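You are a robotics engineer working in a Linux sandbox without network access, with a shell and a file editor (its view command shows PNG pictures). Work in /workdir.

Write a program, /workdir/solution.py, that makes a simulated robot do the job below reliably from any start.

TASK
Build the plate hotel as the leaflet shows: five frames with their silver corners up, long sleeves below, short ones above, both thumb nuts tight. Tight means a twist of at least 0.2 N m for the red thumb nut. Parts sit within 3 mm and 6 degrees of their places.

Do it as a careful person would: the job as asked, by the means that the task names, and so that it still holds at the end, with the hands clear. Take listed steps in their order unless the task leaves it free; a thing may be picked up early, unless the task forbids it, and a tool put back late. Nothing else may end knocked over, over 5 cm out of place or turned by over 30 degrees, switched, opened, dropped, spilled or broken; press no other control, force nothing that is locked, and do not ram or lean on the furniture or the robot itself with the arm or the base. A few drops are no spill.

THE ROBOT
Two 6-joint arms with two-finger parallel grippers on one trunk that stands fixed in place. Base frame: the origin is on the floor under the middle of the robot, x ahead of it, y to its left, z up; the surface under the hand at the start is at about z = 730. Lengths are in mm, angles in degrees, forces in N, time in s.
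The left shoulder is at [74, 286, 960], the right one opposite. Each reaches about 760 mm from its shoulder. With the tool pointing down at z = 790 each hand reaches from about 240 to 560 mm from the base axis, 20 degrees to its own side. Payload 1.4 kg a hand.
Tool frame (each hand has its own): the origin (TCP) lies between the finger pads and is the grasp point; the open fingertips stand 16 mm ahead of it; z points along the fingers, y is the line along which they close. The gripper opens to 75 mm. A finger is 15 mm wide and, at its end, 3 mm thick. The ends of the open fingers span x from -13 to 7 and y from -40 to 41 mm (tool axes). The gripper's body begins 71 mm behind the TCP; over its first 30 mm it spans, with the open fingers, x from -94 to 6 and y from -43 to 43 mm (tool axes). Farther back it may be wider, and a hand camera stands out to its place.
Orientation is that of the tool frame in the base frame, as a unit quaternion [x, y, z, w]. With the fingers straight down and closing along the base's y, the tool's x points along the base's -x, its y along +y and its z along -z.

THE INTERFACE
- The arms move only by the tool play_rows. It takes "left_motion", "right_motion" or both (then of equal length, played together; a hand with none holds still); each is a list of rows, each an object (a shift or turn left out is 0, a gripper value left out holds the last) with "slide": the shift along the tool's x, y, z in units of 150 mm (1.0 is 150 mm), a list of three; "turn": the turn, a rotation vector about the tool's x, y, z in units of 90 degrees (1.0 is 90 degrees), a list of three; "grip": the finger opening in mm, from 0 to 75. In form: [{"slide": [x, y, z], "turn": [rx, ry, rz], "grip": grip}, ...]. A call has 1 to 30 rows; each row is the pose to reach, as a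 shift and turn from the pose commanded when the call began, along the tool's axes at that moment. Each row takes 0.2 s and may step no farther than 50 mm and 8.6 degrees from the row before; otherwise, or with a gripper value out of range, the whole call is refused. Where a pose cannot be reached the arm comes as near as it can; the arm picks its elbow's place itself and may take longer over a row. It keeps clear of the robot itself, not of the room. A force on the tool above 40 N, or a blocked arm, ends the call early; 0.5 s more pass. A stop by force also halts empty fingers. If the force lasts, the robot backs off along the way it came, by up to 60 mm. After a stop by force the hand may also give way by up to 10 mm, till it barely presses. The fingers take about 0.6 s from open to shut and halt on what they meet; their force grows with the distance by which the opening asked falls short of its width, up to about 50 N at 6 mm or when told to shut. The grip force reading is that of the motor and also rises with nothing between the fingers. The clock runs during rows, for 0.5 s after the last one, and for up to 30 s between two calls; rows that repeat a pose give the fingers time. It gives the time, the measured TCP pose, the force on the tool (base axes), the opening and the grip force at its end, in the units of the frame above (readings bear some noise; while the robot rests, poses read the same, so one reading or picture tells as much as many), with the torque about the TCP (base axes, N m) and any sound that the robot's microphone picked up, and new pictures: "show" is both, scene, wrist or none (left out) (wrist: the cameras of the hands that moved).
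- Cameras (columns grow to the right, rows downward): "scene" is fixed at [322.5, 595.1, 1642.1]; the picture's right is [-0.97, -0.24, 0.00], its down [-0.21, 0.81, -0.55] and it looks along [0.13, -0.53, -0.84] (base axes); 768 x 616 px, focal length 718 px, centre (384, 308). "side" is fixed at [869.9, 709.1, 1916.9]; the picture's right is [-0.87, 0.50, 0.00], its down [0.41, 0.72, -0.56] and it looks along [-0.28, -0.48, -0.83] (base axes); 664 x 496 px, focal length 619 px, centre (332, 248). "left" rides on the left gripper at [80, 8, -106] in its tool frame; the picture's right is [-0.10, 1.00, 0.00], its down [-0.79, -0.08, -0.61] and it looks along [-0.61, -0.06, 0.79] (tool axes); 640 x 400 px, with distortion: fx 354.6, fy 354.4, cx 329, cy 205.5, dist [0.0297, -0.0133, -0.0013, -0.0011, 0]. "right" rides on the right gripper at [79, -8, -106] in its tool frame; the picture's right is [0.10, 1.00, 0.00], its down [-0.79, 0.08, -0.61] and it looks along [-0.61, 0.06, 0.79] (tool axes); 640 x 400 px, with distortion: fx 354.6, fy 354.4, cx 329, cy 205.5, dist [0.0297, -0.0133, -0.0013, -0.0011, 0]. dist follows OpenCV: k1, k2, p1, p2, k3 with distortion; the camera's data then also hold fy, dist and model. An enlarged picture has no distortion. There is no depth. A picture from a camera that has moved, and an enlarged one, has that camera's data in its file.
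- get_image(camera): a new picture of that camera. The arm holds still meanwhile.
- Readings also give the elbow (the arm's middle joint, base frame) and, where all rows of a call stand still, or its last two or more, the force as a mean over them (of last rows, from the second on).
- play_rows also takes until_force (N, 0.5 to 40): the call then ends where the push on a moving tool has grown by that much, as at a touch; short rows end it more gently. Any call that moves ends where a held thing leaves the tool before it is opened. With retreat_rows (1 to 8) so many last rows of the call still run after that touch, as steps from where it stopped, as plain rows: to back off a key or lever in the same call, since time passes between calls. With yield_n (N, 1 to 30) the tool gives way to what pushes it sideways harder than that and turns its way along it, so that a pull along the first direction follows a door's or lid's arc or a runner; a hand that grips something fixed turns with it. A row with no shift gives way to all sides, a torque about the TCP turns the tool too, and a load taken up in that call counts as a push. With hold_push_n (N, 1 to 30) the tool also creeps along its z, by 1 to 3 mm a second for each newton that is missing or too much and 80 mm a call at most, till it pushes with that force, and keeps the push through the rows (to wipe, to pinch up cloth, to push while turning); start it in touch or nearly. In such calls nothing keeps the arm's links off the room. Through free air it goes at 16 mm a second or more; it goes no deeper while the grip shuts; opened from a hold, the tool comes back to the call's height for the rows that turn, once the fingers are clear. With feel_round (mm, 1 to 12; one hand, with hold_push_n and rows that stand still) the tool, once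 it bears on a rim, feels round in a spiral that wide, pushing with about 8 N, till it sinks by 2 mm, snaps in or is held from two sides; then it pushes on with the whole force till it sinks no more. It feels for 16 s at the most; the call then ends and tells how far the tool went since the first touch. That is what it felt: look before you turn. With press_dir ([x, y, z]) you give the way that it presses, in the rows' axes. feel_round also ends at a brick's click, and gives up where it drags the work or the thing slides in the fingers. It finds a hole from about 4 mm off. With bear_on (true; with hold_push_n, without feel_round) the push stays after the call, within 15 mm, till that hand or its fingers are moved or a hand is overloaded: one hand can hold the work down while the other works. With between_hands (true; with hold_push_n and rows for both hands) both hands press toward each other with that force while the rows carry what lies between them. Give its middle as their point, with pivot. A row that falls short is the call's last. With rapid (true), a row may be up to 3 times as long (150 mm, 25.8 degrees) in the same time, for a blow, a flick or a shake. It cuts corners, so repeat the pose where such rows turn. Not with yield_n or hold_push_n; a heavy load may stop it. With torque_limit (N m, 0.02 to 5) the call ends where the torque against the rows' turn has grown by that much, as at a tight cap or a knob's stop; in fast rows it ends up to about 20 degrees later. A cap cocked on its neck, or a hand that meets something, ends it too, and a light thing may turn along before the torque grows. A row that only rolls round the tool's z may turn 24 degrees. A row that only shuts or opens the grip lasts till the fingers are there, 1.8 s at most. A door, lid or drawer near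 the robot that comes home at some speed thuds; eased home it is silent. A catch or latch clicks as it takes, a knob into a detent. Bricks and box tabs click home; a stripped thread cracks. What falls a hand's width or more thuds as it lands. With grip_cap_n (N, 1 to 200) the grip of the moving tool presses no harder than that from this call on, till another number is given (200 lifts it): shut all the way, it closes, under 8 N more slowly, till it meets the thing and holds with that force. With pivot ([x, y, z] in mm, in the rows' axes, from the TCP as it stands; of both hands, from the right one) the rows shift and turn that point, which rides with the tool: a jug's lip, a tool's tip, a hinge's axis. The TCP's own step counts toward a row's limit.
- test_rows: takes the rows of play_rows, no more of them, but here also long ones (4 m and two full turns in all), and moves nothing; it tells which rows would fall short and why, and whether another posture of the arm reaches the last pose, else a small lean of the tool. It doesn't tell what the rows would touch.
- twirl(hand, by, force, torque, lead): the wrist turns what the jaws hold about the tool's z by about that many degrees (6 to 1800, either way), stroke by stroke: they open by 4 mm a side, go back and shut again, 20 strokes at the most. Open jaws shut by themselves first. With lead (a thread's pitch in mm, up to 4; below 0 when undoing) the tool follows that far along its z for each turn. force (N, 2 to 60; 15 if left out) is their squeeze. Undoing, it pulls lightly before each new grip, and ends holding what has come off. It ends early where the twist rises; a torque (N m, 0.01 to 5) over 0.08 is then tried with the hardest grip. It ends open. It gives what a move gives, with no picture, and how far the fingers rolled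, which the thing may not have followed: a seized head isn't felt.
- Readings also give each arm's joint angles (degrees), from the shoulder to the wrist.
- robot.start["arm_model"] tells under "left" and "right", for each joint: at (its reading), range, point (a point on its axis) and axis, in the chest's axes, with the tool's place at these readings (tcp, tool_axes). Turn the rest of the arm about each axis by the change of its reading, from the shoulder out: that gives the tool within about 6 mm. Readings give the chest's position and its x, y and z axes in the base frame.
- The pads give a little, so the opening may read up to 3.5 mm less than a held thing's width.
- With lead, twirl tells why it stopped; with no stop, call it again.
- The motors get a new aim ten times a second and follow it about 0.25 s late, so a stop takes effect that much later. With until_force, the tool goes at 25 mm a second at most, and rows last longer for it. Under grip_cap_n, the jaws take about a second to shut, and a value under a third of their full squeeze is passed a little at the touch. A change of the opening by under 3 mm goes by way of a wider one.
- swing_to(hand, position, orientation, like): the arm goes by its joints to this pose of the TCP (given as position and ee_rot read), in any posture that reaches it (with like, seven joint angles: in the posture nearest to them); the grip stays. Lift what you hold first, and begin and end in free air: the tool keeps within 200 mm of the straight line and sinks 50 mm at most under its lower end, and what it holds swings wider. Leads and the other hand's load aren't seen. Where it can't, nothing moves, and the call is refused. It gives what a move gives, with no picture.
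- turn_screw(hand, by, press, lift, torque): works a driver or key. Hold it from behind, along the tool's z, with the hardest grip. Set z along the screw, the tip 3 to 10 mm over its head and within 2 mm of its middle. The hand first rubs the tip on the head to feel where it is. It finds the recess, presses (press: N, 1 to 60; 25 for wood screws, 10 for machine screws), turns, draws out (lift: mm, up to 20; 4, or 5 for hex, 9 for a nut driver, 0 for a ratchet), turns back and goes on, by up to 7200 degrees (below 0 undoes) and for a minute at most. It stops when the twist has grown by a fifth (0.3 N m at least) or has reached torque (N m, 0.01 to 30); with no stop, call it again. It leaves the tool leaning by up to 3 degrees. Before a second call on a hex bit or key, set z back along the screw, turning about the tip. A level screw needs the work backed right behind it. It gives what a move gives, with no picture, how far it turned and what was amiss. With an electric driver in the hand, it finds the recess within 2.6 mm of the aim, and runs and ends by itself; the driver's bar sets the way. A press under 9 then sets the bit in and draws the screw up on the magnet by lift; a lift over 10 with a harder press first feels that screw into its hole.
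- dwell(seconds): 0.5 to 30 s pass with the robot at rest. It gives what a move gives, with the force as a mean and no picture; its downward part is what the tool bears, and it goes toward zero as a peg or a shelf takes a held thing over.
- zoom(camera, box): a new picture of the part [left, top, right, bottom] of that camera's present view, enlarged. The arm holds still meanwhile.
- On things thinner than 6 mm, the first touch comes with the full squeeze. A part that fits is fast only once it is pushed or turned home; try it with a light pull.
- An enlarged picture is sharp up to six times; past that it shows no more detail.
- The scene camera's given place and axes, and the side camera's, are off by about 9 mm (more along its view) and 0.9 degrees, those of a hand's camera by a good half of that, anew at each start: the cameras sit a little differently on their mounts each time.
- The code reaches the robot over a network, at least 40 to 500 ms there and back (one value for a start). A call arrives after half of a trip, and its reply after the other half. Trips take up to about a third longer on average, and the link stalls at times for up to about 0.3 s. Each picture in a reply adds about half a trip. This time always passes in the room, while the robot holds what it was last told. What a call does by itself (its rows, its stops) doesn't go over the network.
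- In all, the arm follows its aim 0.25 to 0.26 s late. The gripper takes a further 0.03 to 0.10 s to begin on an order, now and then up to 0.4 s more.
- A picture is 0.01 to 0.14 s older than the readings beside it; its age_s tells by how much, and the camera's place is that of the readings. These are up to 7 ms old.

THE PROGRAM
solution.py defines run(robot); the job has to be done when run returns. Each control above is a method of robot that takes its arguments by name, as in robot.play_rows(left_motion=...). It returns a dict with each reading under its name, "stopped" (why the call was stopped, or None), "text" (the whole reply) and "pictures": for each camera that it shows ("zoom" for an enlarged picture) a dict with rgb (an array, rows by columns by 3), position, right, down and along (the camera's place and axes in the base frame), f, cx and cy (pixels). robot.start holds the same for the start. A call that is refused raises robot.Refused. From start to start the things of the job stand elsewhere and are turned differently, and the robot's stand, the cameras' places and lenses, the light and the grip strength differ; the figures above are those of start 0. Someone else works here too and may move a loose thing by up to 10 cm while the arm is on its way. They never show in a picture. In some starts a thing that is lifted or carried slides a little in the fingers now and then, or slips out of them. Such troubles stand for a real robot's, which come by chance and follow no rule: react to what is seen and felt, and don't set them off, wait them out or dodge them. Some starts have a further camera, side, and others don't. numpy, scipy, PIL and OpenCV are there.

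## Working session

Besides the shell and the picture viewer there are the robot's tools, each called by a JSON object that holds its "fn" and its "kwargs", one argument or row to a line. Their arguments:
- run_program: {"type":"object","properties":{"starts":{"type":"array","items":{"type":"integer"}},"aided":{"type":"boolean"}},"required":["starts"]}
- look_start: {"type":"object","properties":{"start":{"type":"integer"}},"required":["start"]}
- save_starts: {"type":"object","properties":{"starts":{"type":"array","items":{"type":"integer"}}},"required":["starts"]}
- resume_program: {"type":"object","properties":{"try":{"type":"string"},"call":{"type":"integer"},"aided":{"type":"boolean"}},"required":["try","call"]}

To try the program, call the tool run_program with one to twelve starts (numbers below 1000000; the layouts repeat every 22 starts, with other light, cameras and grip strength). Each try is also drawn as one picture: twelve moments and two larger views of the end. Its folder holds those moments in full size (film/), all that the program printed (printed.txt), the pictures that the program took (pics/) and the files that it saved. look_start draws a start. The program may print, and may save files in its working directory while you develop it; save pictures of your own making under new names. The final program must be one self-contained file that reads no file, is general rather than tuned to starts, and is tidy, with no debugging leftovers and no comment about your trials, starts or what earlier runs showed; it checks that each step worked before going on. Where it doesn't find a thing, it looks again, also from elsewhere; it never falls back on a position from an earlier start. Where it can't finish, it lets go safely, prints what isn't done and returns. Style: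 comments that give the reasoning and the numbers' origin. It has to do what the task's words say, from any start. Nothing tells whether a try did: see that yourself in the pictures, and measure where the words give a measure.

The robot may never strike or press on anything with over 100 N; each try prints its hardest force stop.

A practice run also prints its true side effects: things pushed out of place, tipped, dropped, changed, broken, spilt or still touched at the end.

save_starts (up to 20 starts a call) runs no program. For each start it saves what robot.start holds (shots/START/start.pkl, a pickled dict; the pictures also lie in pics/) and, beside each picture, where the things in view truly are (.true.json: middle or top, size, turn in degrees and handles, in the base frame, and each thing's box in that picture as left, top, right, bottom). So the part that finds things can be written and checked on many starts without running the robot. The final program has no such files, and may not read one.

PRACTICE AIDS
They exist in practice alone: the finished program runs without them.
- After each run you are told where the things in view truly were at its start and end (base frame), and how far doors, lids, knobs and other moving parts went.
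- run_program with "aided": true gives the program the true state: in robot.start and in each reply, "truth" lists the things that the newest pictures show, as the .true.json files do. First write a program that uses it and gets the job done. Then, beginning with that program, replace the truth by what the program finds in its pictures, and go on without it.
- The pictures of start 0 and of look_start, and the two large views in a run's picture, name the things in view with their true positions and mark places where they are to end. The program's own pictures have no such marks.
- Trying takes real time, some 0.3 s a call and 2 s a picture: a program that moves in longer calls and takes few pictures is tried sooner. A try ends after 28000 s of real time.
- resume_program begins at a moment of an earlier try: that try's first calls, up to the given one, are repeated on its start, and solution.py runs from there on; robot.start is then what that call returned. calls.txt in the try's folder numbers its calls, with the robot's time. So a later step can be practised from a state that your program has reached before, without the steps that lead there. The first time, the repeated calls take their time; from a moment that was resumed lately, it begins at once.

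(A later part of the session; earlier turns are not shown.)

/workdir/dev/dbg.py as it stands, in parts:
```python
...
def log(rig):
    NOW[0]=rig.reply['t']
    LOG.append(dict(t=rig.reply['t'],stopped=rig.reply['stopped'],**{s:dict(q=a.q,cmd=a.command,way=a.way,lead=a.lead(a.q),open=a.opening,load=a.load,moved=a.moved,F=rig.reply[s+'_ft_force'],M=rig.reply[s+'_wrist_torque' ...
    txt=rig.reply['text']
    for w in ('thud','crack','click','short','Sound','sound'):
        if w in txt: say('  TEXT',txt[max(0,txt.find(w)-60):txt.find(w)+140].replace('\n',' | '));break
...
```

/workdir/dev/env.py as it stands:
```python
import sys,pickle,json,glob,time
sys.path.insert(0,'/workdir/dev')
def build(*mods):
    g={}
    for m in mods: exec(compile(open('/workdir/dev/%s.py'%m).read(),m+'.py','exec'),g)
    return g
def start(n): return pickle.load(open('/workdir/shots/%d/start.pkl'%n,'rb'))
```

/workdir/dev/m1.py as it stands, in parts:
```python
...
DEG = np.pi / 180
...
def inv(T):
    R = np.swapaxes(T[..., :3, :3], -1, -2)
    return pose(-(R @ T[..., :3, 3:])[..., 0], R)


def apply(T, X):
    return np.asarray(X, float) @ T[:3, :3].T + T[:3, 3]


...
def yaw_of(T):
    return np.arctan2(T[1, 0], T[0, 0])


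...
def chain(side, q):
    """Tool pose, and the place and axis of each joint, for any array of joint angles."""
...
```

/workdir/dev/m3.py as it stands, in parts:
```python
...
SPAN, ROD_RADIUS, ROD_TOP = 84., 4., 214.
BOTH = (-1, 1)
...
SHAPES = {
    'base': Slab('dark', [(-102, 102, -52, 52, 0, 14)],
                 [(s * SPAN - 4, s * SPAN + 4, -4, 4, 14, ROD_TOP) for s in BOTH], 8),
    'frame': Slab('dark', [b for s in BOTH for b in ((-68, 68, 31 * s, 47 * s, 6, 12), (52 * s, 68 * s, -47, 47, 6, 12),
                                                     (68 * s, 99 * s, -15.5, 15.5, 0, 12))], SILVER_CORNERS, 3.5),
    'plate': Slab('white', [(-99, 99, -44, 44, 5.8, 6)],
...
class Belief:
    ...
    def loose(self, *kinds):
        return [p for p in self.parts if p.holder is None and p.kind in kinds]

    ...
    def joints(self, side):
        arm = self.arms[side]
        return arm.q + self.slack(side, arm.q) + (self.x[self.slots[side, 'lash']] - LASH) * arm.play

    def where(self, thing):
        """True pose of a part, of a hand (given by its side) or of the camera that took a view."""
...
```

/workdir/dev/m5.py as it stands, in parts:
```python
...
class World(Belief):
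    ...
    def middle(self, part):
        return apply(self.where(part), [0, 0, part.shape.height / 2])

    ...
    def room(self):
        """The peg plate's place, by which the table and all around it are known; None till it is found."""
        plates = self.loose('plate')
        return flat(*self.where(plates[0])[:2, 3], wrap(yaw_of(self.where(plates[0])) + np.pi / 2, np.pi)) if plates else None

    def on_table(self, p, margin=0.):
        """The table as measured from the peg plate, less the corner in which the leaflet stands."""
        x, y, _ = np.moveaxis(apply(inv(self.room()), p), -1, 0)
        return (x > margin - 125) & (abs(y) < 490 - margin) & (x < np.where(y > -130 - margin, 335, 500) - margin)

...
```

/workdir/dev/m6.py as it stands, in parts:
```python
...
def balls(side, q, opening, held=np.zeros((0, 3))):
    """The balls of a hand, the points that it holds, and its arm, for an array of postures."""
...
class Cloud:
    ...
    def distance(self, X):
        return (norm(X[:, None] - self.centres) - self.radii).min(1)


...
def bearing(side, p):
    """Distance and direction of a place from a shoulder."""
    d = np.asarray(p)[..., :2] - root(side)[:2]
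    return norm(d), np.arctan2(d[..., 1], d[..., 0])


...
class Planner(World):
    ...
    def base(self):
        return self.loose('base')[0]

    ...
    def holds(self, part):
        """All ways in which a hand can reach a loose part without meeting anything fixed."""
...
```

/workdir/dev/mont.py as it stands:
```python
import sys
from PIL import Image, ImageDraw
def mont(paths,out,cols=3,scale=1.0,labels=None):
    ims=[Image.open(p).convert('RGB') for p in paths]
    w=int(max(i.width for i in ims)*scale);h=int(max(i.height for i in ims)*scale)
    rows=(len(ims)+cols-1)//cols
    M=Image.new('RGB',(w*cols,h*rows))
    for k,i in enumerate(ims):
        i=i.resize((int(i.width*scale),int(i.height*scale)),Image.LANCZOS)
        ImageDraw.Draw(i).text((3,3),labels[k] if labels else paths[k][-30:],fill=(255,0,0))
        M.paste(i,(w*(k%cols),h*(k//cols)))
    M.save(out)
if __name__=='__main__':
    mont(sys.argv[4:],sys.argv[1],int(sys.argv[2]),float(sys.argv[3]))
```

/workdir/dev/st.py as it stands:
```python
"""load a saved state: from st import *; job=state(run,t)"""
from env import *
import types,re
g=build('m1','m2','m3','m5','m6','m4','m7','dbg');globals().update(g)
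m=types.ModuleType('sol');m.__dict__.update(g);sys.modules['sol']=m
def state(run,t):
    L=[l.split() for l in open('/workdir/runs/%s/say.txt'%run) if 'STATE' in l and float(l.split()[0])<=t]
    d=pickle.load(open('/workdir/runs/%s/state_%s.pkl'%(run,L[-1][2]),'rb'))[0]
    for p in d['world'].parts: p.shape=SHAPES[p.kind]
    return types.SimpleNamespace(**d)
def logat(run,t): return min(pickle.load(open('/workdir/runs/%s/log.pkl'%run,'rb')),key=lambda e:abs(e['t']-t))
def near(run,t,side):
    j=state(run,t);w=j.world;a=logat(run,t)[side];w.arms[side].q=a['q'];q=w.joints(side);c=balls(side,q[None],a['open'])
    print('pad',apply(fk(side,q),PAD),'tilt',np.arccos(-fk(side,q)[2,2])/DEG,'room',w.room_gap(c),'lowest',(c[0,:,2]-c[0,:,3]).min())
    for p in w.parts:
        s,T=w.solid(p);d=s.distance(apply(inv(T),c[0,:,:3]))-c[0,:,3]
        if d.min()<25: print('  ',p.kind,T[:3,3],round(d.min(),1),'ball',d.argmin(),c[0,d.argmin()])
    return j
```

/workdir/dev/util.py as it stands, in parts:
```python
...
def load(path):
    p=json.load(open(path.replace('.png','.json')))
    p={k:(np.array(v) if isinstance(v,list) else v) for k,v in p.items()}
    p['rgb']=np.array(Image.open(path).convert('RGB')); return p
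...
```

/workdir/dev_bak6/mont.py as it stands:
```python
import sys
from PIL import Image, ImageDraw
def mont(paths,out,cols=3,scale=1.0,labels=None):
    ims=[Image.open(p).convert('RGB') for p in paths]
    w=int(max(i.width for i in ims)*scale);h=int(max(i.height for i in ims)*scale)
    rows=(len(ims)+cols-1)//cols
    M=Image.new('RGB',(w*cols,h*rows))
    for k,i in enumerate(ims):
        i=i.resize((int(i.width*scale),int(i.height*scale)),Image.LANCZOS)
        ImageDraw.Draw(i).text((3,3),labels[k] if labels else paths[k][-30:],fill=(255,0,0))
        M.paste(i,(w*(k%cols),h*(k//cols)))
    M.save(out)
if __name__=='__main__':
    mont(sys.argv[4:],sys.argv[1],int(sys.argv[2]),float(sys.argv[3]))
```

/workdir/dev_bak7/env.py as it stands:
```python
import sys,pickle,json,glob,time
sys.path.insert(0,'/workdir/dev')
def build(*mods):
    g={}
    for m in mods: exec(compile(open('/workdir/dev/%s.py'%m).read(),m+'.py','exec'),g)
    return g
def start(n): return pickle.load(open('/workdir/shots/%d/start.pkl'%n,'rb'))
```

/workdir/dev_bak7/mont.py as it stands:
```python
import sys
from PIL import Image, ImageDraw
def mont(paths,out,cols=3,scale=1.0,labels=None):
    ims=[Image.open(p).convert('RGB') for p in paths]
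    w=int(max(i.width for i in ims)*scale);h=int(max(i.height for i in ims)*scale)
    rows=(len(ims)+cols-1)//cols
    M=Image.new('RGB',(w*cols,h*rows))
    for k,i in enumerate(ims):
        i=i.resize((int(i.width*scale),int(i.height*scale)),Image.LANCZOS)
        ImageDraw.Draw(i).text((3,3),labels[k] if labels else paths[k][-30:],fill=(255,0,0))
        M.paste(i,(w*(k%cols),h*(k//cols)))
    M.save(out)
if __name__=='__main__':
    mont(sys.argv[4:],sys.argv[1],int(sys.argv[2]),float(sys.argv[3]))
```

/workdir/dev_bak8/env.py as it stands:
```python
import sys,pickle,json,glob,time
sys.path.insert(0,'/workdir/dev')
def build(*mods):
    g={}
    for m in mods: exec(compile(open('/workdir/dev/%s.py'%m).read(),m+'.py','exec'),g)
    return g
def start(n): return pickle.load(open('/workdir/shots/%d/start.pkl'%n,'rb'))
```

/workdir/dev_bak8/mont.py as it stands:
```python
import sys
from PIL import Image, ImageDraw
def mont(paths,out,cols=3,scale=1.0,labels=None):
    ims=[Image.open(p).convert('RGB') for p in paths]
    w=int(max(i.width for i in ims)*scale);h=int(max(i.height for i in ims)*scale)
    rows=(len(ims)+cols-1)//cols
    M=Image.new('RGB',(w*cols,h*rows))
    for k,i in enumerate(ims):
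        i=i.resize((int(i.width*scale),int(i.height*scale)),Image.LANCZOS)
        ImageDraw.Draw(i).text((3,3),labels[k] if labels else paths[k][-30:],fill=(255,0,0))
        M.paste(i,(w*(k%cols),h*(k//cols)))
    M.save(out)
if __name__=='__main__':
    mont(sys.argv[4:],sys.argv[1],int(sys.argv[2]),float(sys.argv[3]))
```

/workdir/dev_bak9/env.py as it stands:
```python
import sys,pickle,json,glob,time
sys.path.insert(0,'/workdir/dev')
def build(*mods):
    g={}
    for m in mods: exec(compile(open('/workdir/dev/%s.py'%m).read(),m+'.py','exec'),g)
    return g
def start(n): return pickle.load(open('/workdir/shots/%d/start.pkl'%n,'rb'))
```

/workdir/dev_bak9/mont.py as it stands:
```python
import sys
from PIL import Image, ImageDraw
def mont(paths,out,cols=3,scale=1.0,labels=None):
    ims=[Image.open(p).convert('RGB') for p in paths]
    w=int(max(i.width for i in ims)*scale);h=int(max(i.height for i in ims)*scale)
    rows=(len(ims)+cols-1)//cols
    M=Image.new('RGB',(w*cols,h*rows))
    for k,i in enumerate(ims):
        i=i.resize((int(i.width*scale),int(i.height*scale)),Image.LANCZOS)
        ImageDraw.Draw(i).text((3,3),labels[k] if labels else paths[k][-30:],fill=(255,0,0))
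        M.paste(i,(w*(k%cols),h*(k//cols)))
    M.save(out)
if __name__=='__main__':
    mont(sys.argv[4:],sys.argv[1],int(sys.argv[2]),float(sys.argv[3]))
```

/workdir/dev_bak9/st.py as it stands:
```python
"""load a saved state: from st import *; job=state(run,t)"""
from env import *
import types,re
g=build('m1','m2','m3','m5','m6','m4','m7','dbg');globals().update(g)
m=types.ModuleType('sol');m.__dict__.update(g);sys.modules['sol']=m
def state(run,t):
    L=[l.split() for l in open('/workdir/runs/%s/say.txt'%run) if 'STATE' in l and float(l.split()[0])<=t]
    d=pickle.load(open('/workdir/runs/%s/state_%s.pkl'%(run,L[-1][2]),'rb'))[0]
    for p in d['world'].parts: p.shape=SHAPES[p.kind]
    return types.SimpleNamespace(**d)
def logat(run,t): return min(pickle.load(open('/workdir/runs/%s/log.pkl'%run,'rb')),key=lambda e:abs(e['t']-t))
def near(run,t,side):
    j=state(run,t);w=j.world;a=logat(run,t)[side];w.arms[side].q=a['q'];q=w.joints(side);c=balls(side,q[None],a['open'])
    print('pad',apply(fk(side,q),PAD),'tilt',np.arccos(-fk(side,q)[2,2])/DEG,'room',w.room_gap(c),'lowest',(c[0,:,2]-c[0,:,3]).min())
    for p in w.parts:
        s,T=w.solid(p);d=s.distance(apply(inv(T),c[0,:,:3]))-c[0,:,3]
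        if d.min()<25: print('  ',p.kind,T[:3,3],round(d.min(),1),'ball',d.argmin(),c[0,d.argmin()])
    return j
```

View /workdir/runs/022_start46/film.png

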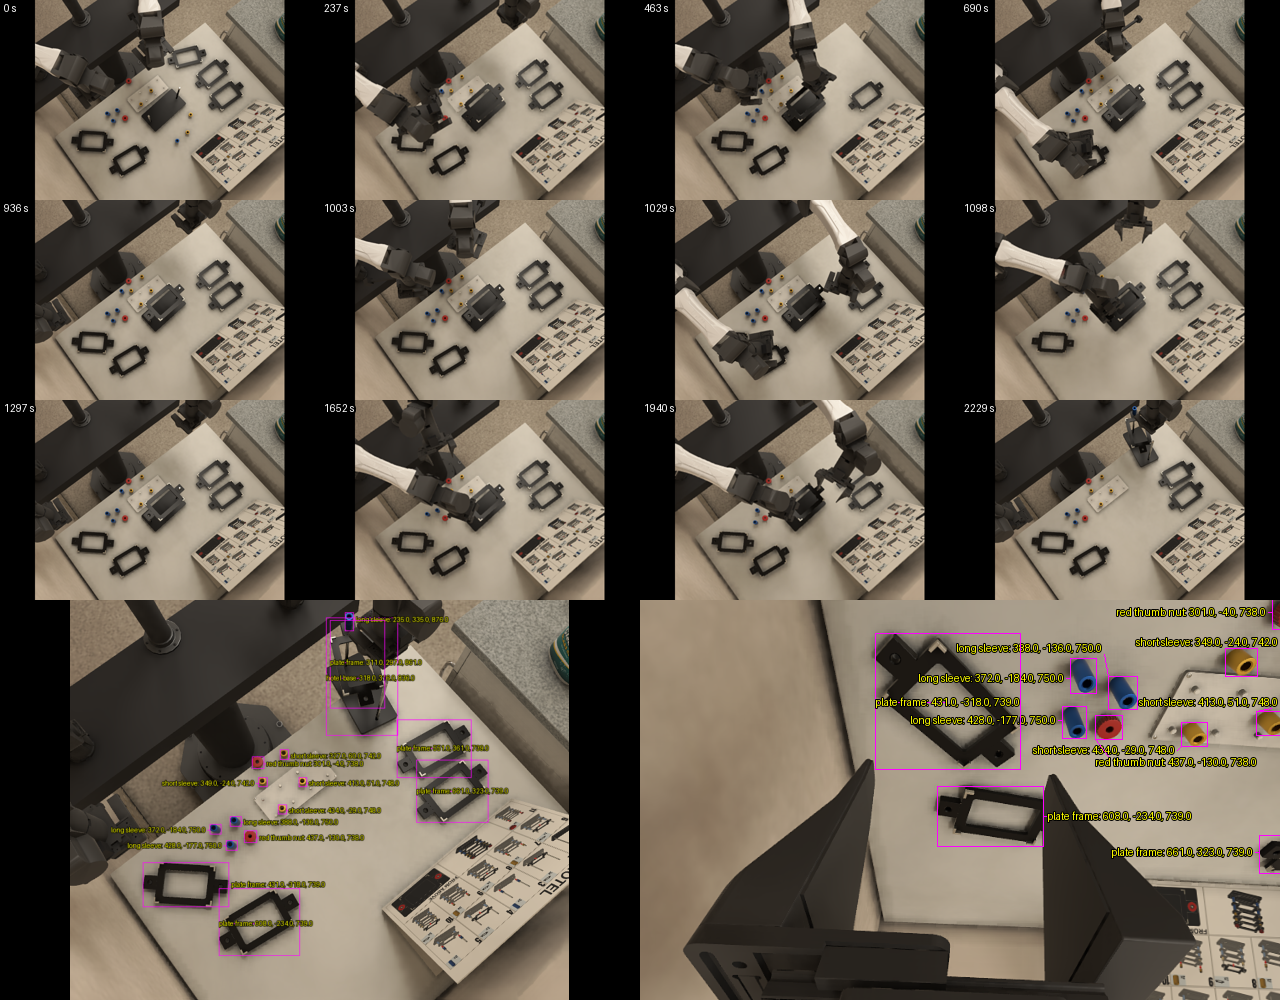

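```bash
cd /workdir; sed -n '/^ 213.8/,/^ 412/p' runs/022_start46/say.txt | cut -c1-200 | head -70; rm -f /tmp/m.png; cd runs/022_start46; python3 ../../dev/mont.py /tmp/m.png 3 0.45 $(ls d0{33,34,35,36,37,38,39,40,41}_*)
```

```text
 213.8   shut 46.0 57.1
 217.6     pic 33 left  fr0.79/0.69 |base [-6.07  5.09  0.09  1.39] |frame [-11.26   2.48   1.49   1.32]
 230.2 MISHAP stopped in row 6 (left hand): the held thing left the tool; the commanded pose is now the measured one
 230.2 STATE 115 0 False
 240.0 STATE 120 0 True
 240.0     pic 34 scene  
 244.4     pic 35 left  fi0.91/1.00 |base [-6.08  5.04  0.1   1.39]
 248.9     pic 36 right  fi0.93/1.00 |base [-6.11  4.98  0.11  1.38]
 253.8     pic 37 right confirm ba0.68/0.54 fr!0.00/0.93 |base [-5.69  4.84  0.11  0.82]
 258.7     pic 38 left confirm ba0.80/0.62 fr!0.00/0.94 |base [-5.73  3.23  0.11  1.57]
 262.6     pic 39 left  fi0.93/1.00 |base [-5.71  3.91  0.1   1.37]
 262.6     pic 40 side  
 262.6     pic 41 scene  lo!0.00/0.16
 268.6     pic 42 right  fi0.99/1.00 |base [-5.88  4.69  0.12  1.38]
 268.6     pic 43 side  
 268.6     pic 44 scene  
 274.1     pic 45 left  fi0.91/1.00 |base [-5.87  4.67  0.13  1.36]
 274.1     pic 46 side  
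 274.1     pic 47 scene  
 280.0     pic 48 right  fi0.93/1.00 |base [-5.91  4.71  0.14  1.35]
 280.0     pic 49 side  
 280.0     pic 50 scene  
 286.4     pic 51 left  fi0.93/1.00 ba!0.00/0.17 |base [-5.98  4.78  0.15  1.35]
 286.4     pic 52 side  
 286.4     pic 53 scene  
 292.4     pic 54 right  fi0.95/1.00 |base [-6.07  4.79  0.15  1.35]
 292.4     pic 55 side  
 292.4     pic 56 scene  
 298.9     pic 57 left  fi0.90/1.00 |base [-6.14  4.77  0.15  1.37]
 298.9     pic 58 side  
 298.9     pic 59 scene  
 305.7     pic 60 right  fi0.97/1.00 |base [-6.03  5.03  0.16  1.39]
 305.7     pic 61 side  
 305.7     pic 62 scene  
 312.0     pic 63 left  fi0.95/1.00 |base [-6.07  5.02  0.17  1.39]
 312.0     pic 64 side  
 312.0     pic 65 scene  
 317.9     pic 66 right  fi0.99/1.00 |base [-6.15  4.97  0.17  1.38]
 317.9     pic 67 side  
 317.9     pic 68 scene  
 317.9     pic 69 side  
 317.9     pic 70 scene  
 317.9     pic 71 side  
 317.9     pic 72 scene  
 328.0     pic 73 left  fi0.95/1.00 |base [-6.06  4.83  0.19  1.35]
 328.0     pic 74 side  
 328.0     pic 75 scene  
 334.4     pic 76 right  fi0.94/1.00 |base [-6.02  4.9   0.19  1.35]
 334.4     pic 77 side  
 334.4     pic 78 scene  
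 341.1     pic 79 left  fi0.94/1.00 |base [-6.07  4.84  0.2   1.35]
 341.1     pic 80 side  
 341.1     pic 81 scene  
 347.9     pic 82 right  fi0.95/1.00 |base [-6.09  4.91  0.21  1.35]
 347.9     pic 83 side  
 347.9     pic 84 scene  
 347.9 STATE 191 0 True
 347.9     pic 85 scene  
 347.9 station 0 [516.77  44.94] 94.35 40.42 best 40.42 stay 40.42 []
 347.9 take frame left [522.86 350.36 730.03] cost 6.43 tilt 39.99 width 47 pitch 0
 364.4     pic 86 left  fi0.97/1.00 |base [-6.13  4.89  0.21  1.35]
 364.4   way up frame 0.89 0.74
 369.1    trim [1.15 0.85 1.68] [-0.03 -0.19  0.01]
 370.3    trim [-2.11 -0.51 -0.62] [-0.39  0.72  0.04]
 371.6    trim [-1.32 -0.33 -0.11] [-0.31  0.52  0.01]
 373.3   shut 46.3 56.6
 377.1     pic 87 left  fr0.78/0.69 |base [-6.13  4.89  0.21  1.35] |frame [-11.1    4.93   1.47   1.33]
 388.4     pic 88 left  fr0.77/0.69 |base [-6.13  4.89  0.21  1.35] |frame [-4.13  6.37 -0.4   1.28]
 388.4     pic 89 left rod rod1.00/0.80 |base [-6.08  5.57  0.21  1.34] |frame [-3.53  4.77  1.15  1.16]
 388.4     pic 90 right obs ba1.00/0.21 fr!0.44/0.87 |base [-6.13  5.64  0.21  1.37] |frame [-3.54  4.83  1.1   1.17]
```

View /tmp/m.png

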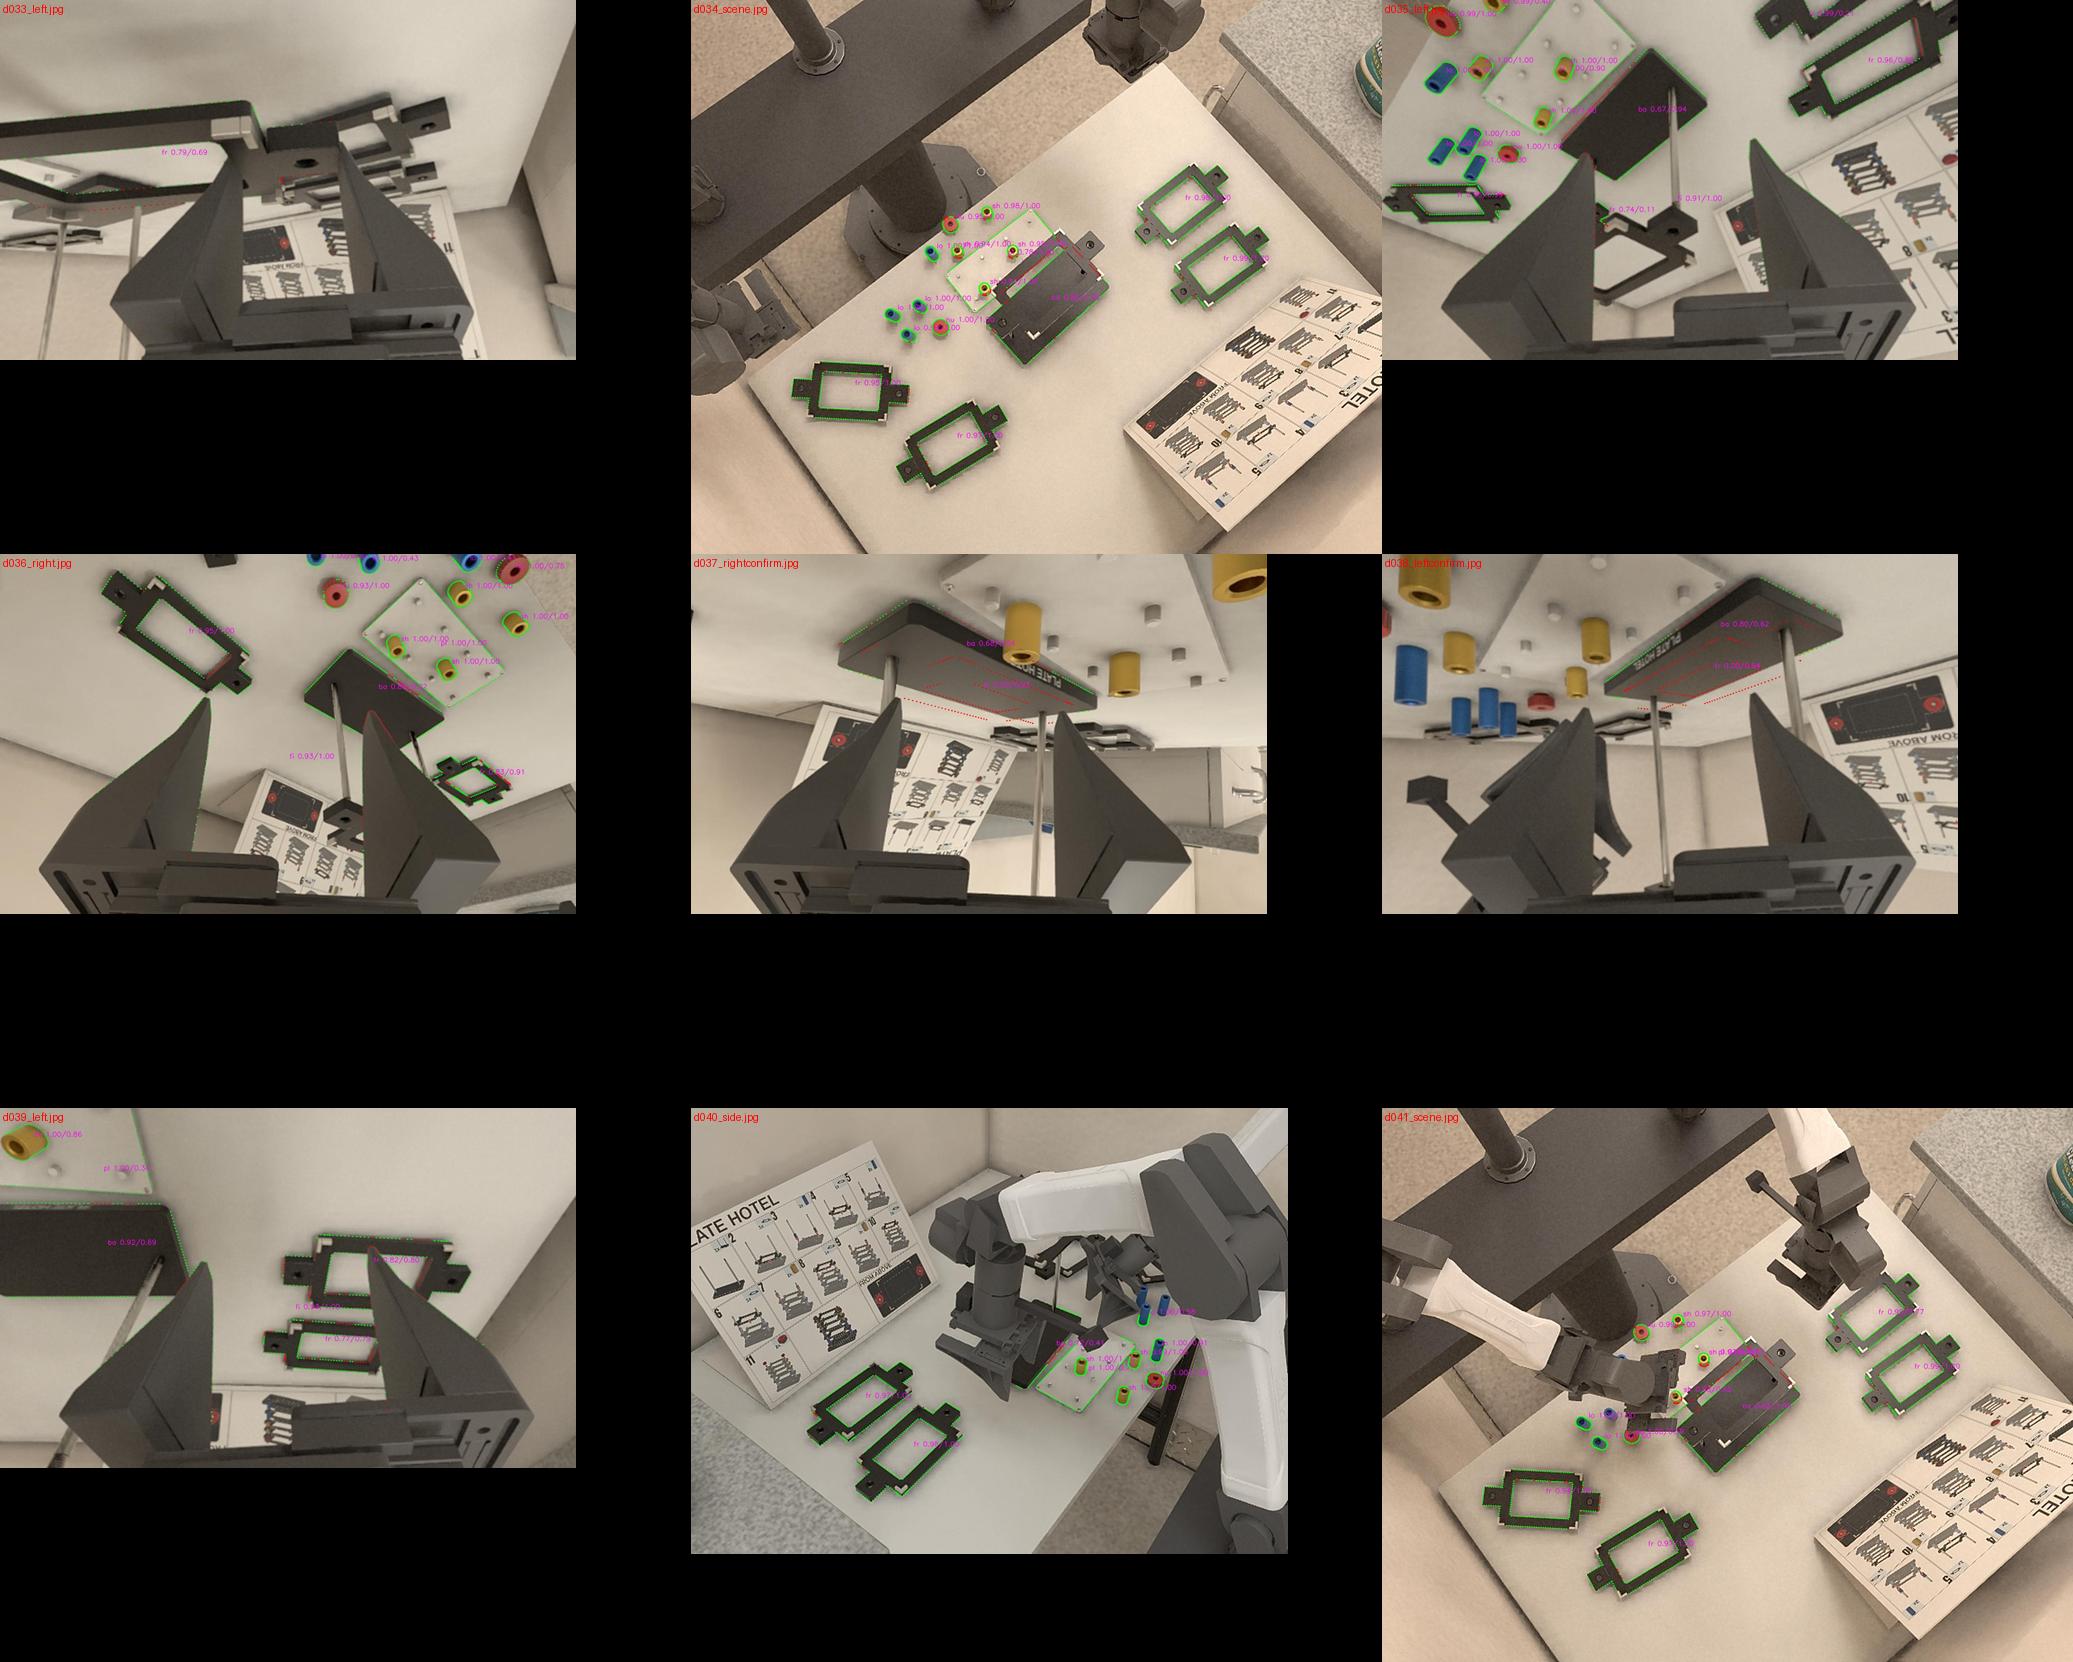

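```bash
cd /workdir; for d in runs/02[12]_*; do awk -v d=$d '/ take /{tk=$3" "$4} /  shut /{t=$1} /MISHAP/&&/left the tool|not seen in the hand|slipped out/{print d, tk, "shut at",t,"mishap +"($1-t), substr($0,15,50)}' $d/say.txt; done; echo; for s in 51 65; do echo == $s; grep -v "trim\|   pic\|sank\|left [0-9]" runs/022_start$s/say.txt | cut -c1-220 | tail -48; done
```

```text
runs/021_start15 frame left shut at 244.4 mishap +3.3 the frame is not seen in the hand
runs/021_start3 frame right shut at 482.4 mishap +7.9 stopped in row 6 (right hand): the held thing left
runs/021_start3 frame right shut at 652.9 mishap +3.3 the frame has slipped out
runs/021_start3 frame right shut at 737.1 mishap +2.1 stopped in row 5 (right hand): the held thing left
runs/021_start4 frame right shut at 210.5 mishap +36.7 stopped in row 6 (right hand): the held thing left
runs/022_start46 frame left shut at 213.8 mishap +16.4 stopped in row 6 (left hand): the held thing left 
runs/022_start51 frame left shut at 418.8 mishap +3.8 the frame is not seen in the hand
runs/022_start53 long right shut at 61.6 mishap +3.4 the long sleeve is not seen in the hand
runs/022_start55 frame left shut at 237.6 mishap +3.4 the frame is not seen in the hand
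runs/022_start58 nut right shut at 740.1 mishap +208.3 stopped in row 9 (right hand): the held thing left
runs/022_start61 frame left shut at 479.8 mishap +8.3 stopped in row 13 (left hand): the held thing left
runs/022_start64 nut left shut at 1258.1 mishap +347.5 stopped in row 10 (left hand): the held thing left

== 51
 668.4   found at 154.73 154.0
 668.4 STATE 361 10 True
 668.4 station 0 [525.43   3.5 ] 89.59 14.86 best 14.86 stay 14.86 []
 668.4 take short left [328.45  -1.96 730.25] cost 1.67 tilt 38.0 width 18.0 pitch 0
 687.2   shut 16.8 56.8
 709.4   sunk [ -1.22   0.71 -12.61] [ 0.04  1.05 -0.02  0.01  0.15  0.17]
 711.8   down to 166.5 seat 166.0 166.4 [-0.   -0.18  0.39 -0.45  0.02 -0.12]
 717.9   found at 167.23 166.0
 717.9 STATE 390 11 True
 717.9 station 0 [525.76   3.67] 90.08 15.24 best 15.24 stay 15.24 []
 717.9 fetch to [ 460. -160.  730.] -45.0 0
 717.9 take short left [691.03  50.28 729.39] cost 36.9 tilt 54.0 width 18.0 pitch 0
 736.6   shut 16.5 55.9
 755.3 STATE 409 11 True
 755.3 station 0 [526.06   3.41] 90.09 15.44 best 15.44 stay 15.44 []
 755.3 take short right [ 462.61 -162.89  730.06] cost 1.58 tilt 38.0 width 18.0 pitch 0
 775.8   shut 16.8 55.8
 794.9   sunk [  0.03  -0.08 -10.37] [-0.08  1.28  0.3  -0.08 -0.2  -0.11]
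 797.4   down to 166.5 seat 166.0 167.37 [-0.11 -0.16  0.31 -0.14 -0.18  0.01]
 802.9   found at 167.14 166.0
 802.9 STATE 436 12 True
 802.9 station 0 [525.41   2.71] 89.19 14.78 best 14.78 stay 14.78 []
 802.9 MISHAP a frame cannot be fetched
 802.9 STATE 437 12 False
 814.8 STATE 442 12 True
 814.8 station 0 [525.72   2.93] 89.27 15.11 best 15.11 stay 15.11 []
 814.8 MISHAP a frame cannot be fetched
 814.8 STATE 443 12 False
 819.2 STATE 446 12 True
 819.2 station 0 [525.92   2.98] 89.34 15.26 best 15.26 stay 15.26 []
 819.2 MISHAP a frame cannot be fetched
 819.2 STATE 447 12 False
 819.2 STATE 449 12 True
 819.2 station 0 [526.06   3.  ] 89.38 15.36 best 15.36 stay 15.36 []
 819.2 MISHAP a frame cannot be fetched
 819.2 STATE 450 12 False
 819.2 STATE 452 12 True
 819.2 station 0 [526.14   3.01] 89.42 15.42 best 15.42 stay 15.42 []
 819.2 MISHAP a frame cannot be fetched
 819.2 STATE 453 12 False
 819.2 STATE 455 12 True
 819.2 station 0 [526.21   3.02] 89.45 15.46 best 15.46 stay 15.46 []
 819.2 MISHAP a frame cannot be fetched
 819.2 STATE 456 12 False
 819.2 STATE 458 12 True
 819.2 station 0 [526.26   3.03] 89.47 15.5 best 15.5 stay 15.5 []
 819.2 MISHAP a frame cannot be fetched
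 819.2 END cpu 80.18
== 65
 354.5   shut 46.4 49.8
 389.0   sunk [ -0.19  -0.4   -8.24  -0.15  -0.17 -17.08] [ 0.03  1.57 -0.13  0.04  0.01  0.03]
 392.0   down to 113.91 seat 66.0 115.98 [ 0.08  0.04  0.38 -0.52 -0.18  0.  ]
 398.1   found at 67.36 66.0
 398.1 STATE 240 4 True
 398.1 station 0 [446.58  24.66] 89.4 1.2 best 1.2 stay 1.2 []
 398.1 take long left [ 261.75 -140.31  730.77] cost 1.74 tilt 38.0 width 18.0 pitch 0
 416.1   shut 16.7 49.7
 435.3   sunk [ -0.1    0.18 -11.13] [-0.03  1.16 -0.13  0.18 -0.05  0.08]
 438.8   down to 95.81 seat 78.0 96.92 [-0.   -0.04  0.43 -0.69 -0.   -0.04]
 445.1   found at 76.7 78.0
 445.1 STATE 267 5 True
 445.1 station 0 [444.99  26.59] 89.57 0.86 best 0.86 stay 0.86 []
 445.1 take long right [636.3   47.52 728.62] cost 15.02 tilt 56.0 width 18.0 pitch 0
 469.7 MISHAP the fingers do not get round the long sleeve
 469.7 STATE 278 5 False
 478.1 STATE 283 5 True
 478.1 station 52 [441.74 120.  ] 72.0 352.31 best 352.31 stay 927.31 []
 478.1 drag [470.22  22.45 730.12] 76.34 [441.74 120.   730.  ] 72.0 [(array([ 84.,   0., 165.,   1.]), 42, 0), (array([-84.,   0., 165.,   1.]), 42, 0)]
 496.2   dragged [-6.25 14.26  0.09] -2.24 [451.55 -47.67 900.98] [487.14 112.84 896.32]
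 498.9   dragged [-4.3   8.23  0.06] -0.98 [439.2  -16.54 899.22] [481.36 142.52 895.03]
 501.1   dragged [-2.79  9.44  0.03] -0.49 [428.31   6.99 896.57] [474.99 165.36 894.56]
 503.3   dragged [-3.75  8.87  0.  ] -0.98 [421.36  32.32 898.47] [469.62 189.95 894.56]
 504.9   dragged [-3.6   8.76  0.  ] -1.12 [421.48  32.6  898.58] [469.2  189.88 894.51]
 509.7 STATE 302 5 True
 509.7 station 0 [446.82 103.83] 74.05 31.9 best 31.9 stay 31.9 []
 509.7 MISHAP a long sleeve cannot be fetched
 509.7 STATE 303 5 False
 523.4 STATE 309 5 True
 523.4 station 0 [446.51 104.11] 73.78 32.43 best 32.43 stay 32.43 []
 523.4 MISHAP a long sleeve cannot be fetched
 523.4 STATE 310 5 False
 523.4 STATE 312 5 True
 523.4 station 0 [446.35 104.18] 73.72 32.57 best 32.57 stay 32.57 []
 523.4 MISHAP a long sleeve cannot be fetched
 523.4 STATE 313 5 False
 523.4 STATE 315 5 True
 523.4 station 0 [446.26 104.23] 73.7 32.61 best 32.61 stay 32.61 []
 523.4 MISHAP a long sleeve cannot be fetched
 523.4 STATE 316 5 False
 523.4 STATE 318 5 True
 523.4 station 0 [446.19 104.26] 73.67 32.66 best 32.66 stay 32.66 []
 523.4 MISHAP a long sleeve cannot be fetched
 523.4 STATE 319 5 False
 523.4 STATE 321 5 True
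 523.4 station 0 [446.15 104.28] 73.67 32.67 best 32.67 stay 32.67 []
 523.4 MISHAP a long sleeve cannot be fetched
 523.4 END cpu 80.6
```

```bash
cd /workdir; sed -n '/^ 445.1 take/,/^ 496/p' runs/022_start65/say.txt | cut -c1-200; cd dev; cat > c3.py <<'EOF'
from st import *
for t in (458,462,464,466,468,469.7):
    e=logat('022_start65',t);a=e['right'];print(e['t'],'lag',(a['cmd']-a['q'])/DEG,a['F']);near('022_start65',t,'right')
j=state('022_start51',803);w=j.world
for p in w.loose('frame'): print(w.middle(p),yaw_of(w.where(p))/DEG,bearing('right',w.middle(p)),len(w.holds(p)));print([(h.side,round(h.cost),h.shut_in,h.grasp.width,h.grasp.threads) for h in w.holds(p)][:10])
print(w.room(),w.on_table(w.middle(p)))
EOF
python3 c3.py; cd ../runs/022_start65;  rm -f /tmp/m.png; ls d*| sed -n '72,90p' | tr '\n' ' '
```

```text
 445.1 take long right [636.3   47.52 728.62] cost 15.02 tilt 56.0 width 18.0 pitch 0
 455.8     pic 84 right  fi0.91/1.00
 460.8    trim [-16.73   7.   -20.13] [-0.55  3.62  0.95]
 463.9    trim [-14.1    4.12 -18.91] [-3.56  2.47 -0.49]
 467.5    trim [-17.59   6.92 -19.9 ] [-0.81  3.52  0.69]
 469.7    trim [-17.41   6.72 -19.12] [-0.85  3.12  0.8 ]
 469.7 MISHAP the fingers do not get round the long sleeve
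 469.7 STATE 278 5 False
 478.1 STATE 283 5 True
 478.1     pic 85 scene  ba!0.00/0.59 fr!0.00/0.88 fr!0.08/0.88 lo!0.24/1.00
 478.1 station 52 [441.74 120.  ] 72.0 352.31 best 352.31 stay 927.31 []
 478.1 drag [470.22  22.45 730.12] 76.34 [441.74 120.   730.  ] 72.0 [(array([ 84.,   0., 165.,   1.]), 42, 0), (array([-84.,   0., 165.,   1.]), 42, 0)]
 484.6     pic 86 left  fi0.99/1.00 lo!0.00/0.47 |base [-11.59  -5.55   0.12  -0.65]
 488.9     pic 87 right  fi0.95/1.00 lo!0.00/0.24 |base [-8.97 -5.9   0.09 -1.15]
 496.2   dragged [-6.25 14.26  0.09] -2.24 [451.55 -47.67 900.98] [487.14 112.84 896.32]
458.2 lag [ 1.47  2.49  0.32 -0.8  -1.31  0.76] [-5.0, -6.8, 3.6]
pad [654.44  41.82 787.11] tilt 57.86449330059041 room [-71.94] lowest 760.9773356043281
   long [636.22  47.62 728.63] 8.6 ball 0 [637.39  50.25 779.72   2.5 ]
460.8 lag [ 1.5   3.08  1.01  0.76 -1.2   1.39] [-0.1, -5.0, 5.0]
pad [655.64  42.37 781.03] tilt 58.68679908672417 room [-74.28] lowest 752.5515024794663
   long [636.22  47.62 728.63] 2.5 ball 0 [638.68  50.97 773.61   2.5 ]
463.9 lag [ 0.62  3.02 -0.06  1.74 -0.94  1.04] [-4.9, -4.3, 5.6]
pad [652.95  45.27 779.83] tilt 60.69576619576438 room [-72.14] lowest 745.1060273996536
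   long [636.22  47.62 728.63] 2.0 ball 0 [635.62  53.76 773.19   2.5 ]
467.5 lag [ 1.62  0.34  1.01  4.02  1.47 -0.61] [5.5, -1.7, 2.9]
pad [655.35  45.46 781.86] tilt 58.84376895725691 room [-73.81] lowest 752.9512431835843
   long [636.22  47.62 728.63] 3.3 ball 0 [638.33  53.92 774.42   2.5 ]
467.5 lag [ 1.62  0.34  1.01  4.02  1.47 -0.61] [5.5, -1.7, 2.9]
pad [655.35  45.46 781.86] tilt 58.84376895725691 room [-73.81] lowest 752.9512431835843
   long [636.22  47.62 728.63] 3.3 ball 0 [638.33  53.92 774.42   2.5 ]
469.7 lag [1.35 2.53 0.6  2.99 0.13 0.96] [1.4, -3.3, 4.8]
pad [654.17  44.13 775.8 ] tilt 58.287368492601 room [-73.94] lowest 748.3050698035414
   long [636.69  50.96 728.68] -2.5 ball 0 [637.06  52.64 768.61   2.5 ]
[ 783.81 -168.26  735.8 ] 48.23222737452392 (735.6979369843418, 0.18003685352165294) 0
[]
[[  1.    -0.03   0.   410.4 ]
 [  0.03   1.     0.    40.14]
 [  0.     0.     1.   730.  ]
 [  0.     0.     0.     1.  ]] True
d072_rightobs.jpg d073_rightzoom.jpg d074_rightconfirm.jpg d075_scene.jpg d076_left.jpg d077_left.jpg d078_left.jpg d079_leftrod.jpg d080_rightobs.jpg d081_rightzoom.jpg d082_rightconfirm.jpg d083_scene.jpg d084_right.jpg d085_scene.jpg d086_left.jpg d087_right.jpg d088_left.jpg d089_right.jpg d090_scene.jpg 
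```

```bash
cd /workdir/dev; cat > c3.py <<'EOF'
from st import *
L=pickle.load(open('/workdir/runs/022_start65/log.pkl','rb'))
j=state('022_start65',446);w=j.world;B=w.where(w.base());print(B[:3,3],[apply(B,[e*SPAN,0,214]) for e in BOTH])
for e in L:
  if 445<e['t']<479:
    a=e['right'];w.arms['right'].q=a['q'];q=w.joints('right');T,pl,ax=chain('right',q);c=balls('right',q[None],a['open'])
    d=SHAPES['base'].distance(apply(inv(B),c[0,:,:3]))-c[0,:,3]
    print(e['t'],'q',q/DEG,'lag',(a['cmd']-a['q'])/DEG,a['F'],'gap',d.min().round(),d.argmin(),len(d),'elbow',pl[2].round(),'knuckle',pl[3].round(),'wrist',pl[4].round())
EOF
python3 c3.py; cd ../runs/022_start65;  rm -f /tmp/m.png; ls film; python3 ../../dev/mont.py /tmp/m.png 2 0.6 d083_scene.jpg d084_right.jpg d085_scene.jpg $(ls film/* | sed -n 11p)
```

```text
[444.99  26.58 730.06] [array([444.73, -57.28, 944.12]), array([446.  , 110.72, 944.  ])]
445.1 q [ 38.35   8.21  33.16   7.07 -15.01 -16.14] lag [ 0.49  1.07  0.68 -0.97  0.66  0.89] [0.3, 0.0, 1.0] gap 28.0 59 123 elbow [ 105. -264. 1221.] knuckle [ 281. -125. 1104.] wrist [ 319.  -95. 1049.]
451.5 q [ 38.44   8.23  33.39   6.8  -14.88 -15.93] lag [ 0.4   1.05  0.45 -0.69  0.53  0.68] [0.1, 0.1, 2.2] gap 29.0 59 123 elbow [ 105. -264. 1221.] knuckle [ 280. -125. 1103.] wrist [ 318.  -95. 1048.]
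455.8 q [ 24.21  68.4  -41.97  14.15 -28.88 -22.12] lag [ 0.08  2.52 -0.48 -0.89 -1.28 -0.85] [-6.2, -3.9, 3.8] gap 49.0 118 123 elbow [ 302. -191. 1057.] knuckle [ 527.  -90. 1002.] wrist [578. -67. 954.]
458.2 q [ 23.93  73.84 -43.61   7.13 -28.78 -23.65] lag [ 1.47  2.49  0.32 -0.8  -1.31  0.76] [-5.0, -6.8, 3.6] gap 29.0 118 123 elbow [ 310. -189. 1033.] knuckle [531. -91. 962.] wrist [585. -67. 917.]
460.8 q [ 23.88  74.41 -42.66   4.67 -28.9  -23.1 ] lag [ 1.5   3.08  1.01  0.76 -1.2   1.39] [-0.1, -5.0, 5.0] gap 26.0 118 123 elbow [ 311. -189. 1031.] knuckle [530. -92. 953.] wrist [585. -68. 909.]
463.9 q [ 23.26  75.17 -42.6    2.93 -32.55 -21.63] lag [ 0.62  3.02 -0.06  1.74 -0.94  1.04] [-4.9, -4.3, 5.6] gap 29.0 118 123 elbow [ 313. -191. 1028.] knuckle [532. -97. 946.] wrist [588. -73. 903.]
467.5 q [ 24.06  74.83 -43.61   5.13 -29.19 -23.27] lag [ 1.62  0.34  1.01  4.02  1.47 -0.61] [5.5, -1.7, 2.9] gap 25.0 118 123 elbow [ 311. -188. 1029.] knuckle [531. -90. 953.] wrist [585. -65. 910.]
469.7 q [ 24.06  75.22 -44.21   5.64 -29.32 -22.87] lag [1.35 2.53 0.6  2.99 0.13 0.96] [1.4, -3.3, 4.8] gap 25.0 118 123 elbow [ 311. -188. 1027.] knuckle [531. -90. 953.] wrist [586. -65. 908.]
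471.6 q [ 24.07  75.17 -44.06   5.48 -29.26 -22.75] lag [1.34 2.58 0.45 3.16 0.08 0.83] [1.0, -3.7, 5.0] gap 25.0 118 123 elbow [ 311. -188. 1028.] knuckle [531. -89. 952.] wrist [585. -65. 908.]
473.4 q [ 23.87  74.86 -44.02   5.21 -29.25 -22.9 ] lag [ 0.2   0.32 -0.03  0.27 -0.01  0.15] [0.1, -0.1, 1.4] gap 27.0 118 123 elbow [ 311. -189. 1029.] knuckle [532. -91. 955.] wrist [587. -67. 911.]
478.1 q [-2.05 -2.08  9.3  75.32 -0.08 -2.08] lag [-0.57 -1.    0.63  0.56  0.42 -0.57] [1.4, 0.5, 0.8] gap 243.0 31 123 elbow [  70. -300. 1224.] knuckle [ 321. -309. 1253.] wrist [ 331. -310. 1179.]
00_0s.png
01_39s.png
02_77s.png
03_118s.png
04_158s.png
05_217s.png
06_310s.png
07_398s.png
08_446s.png
09_505s.png
10_531s.png
11_543s.png
```

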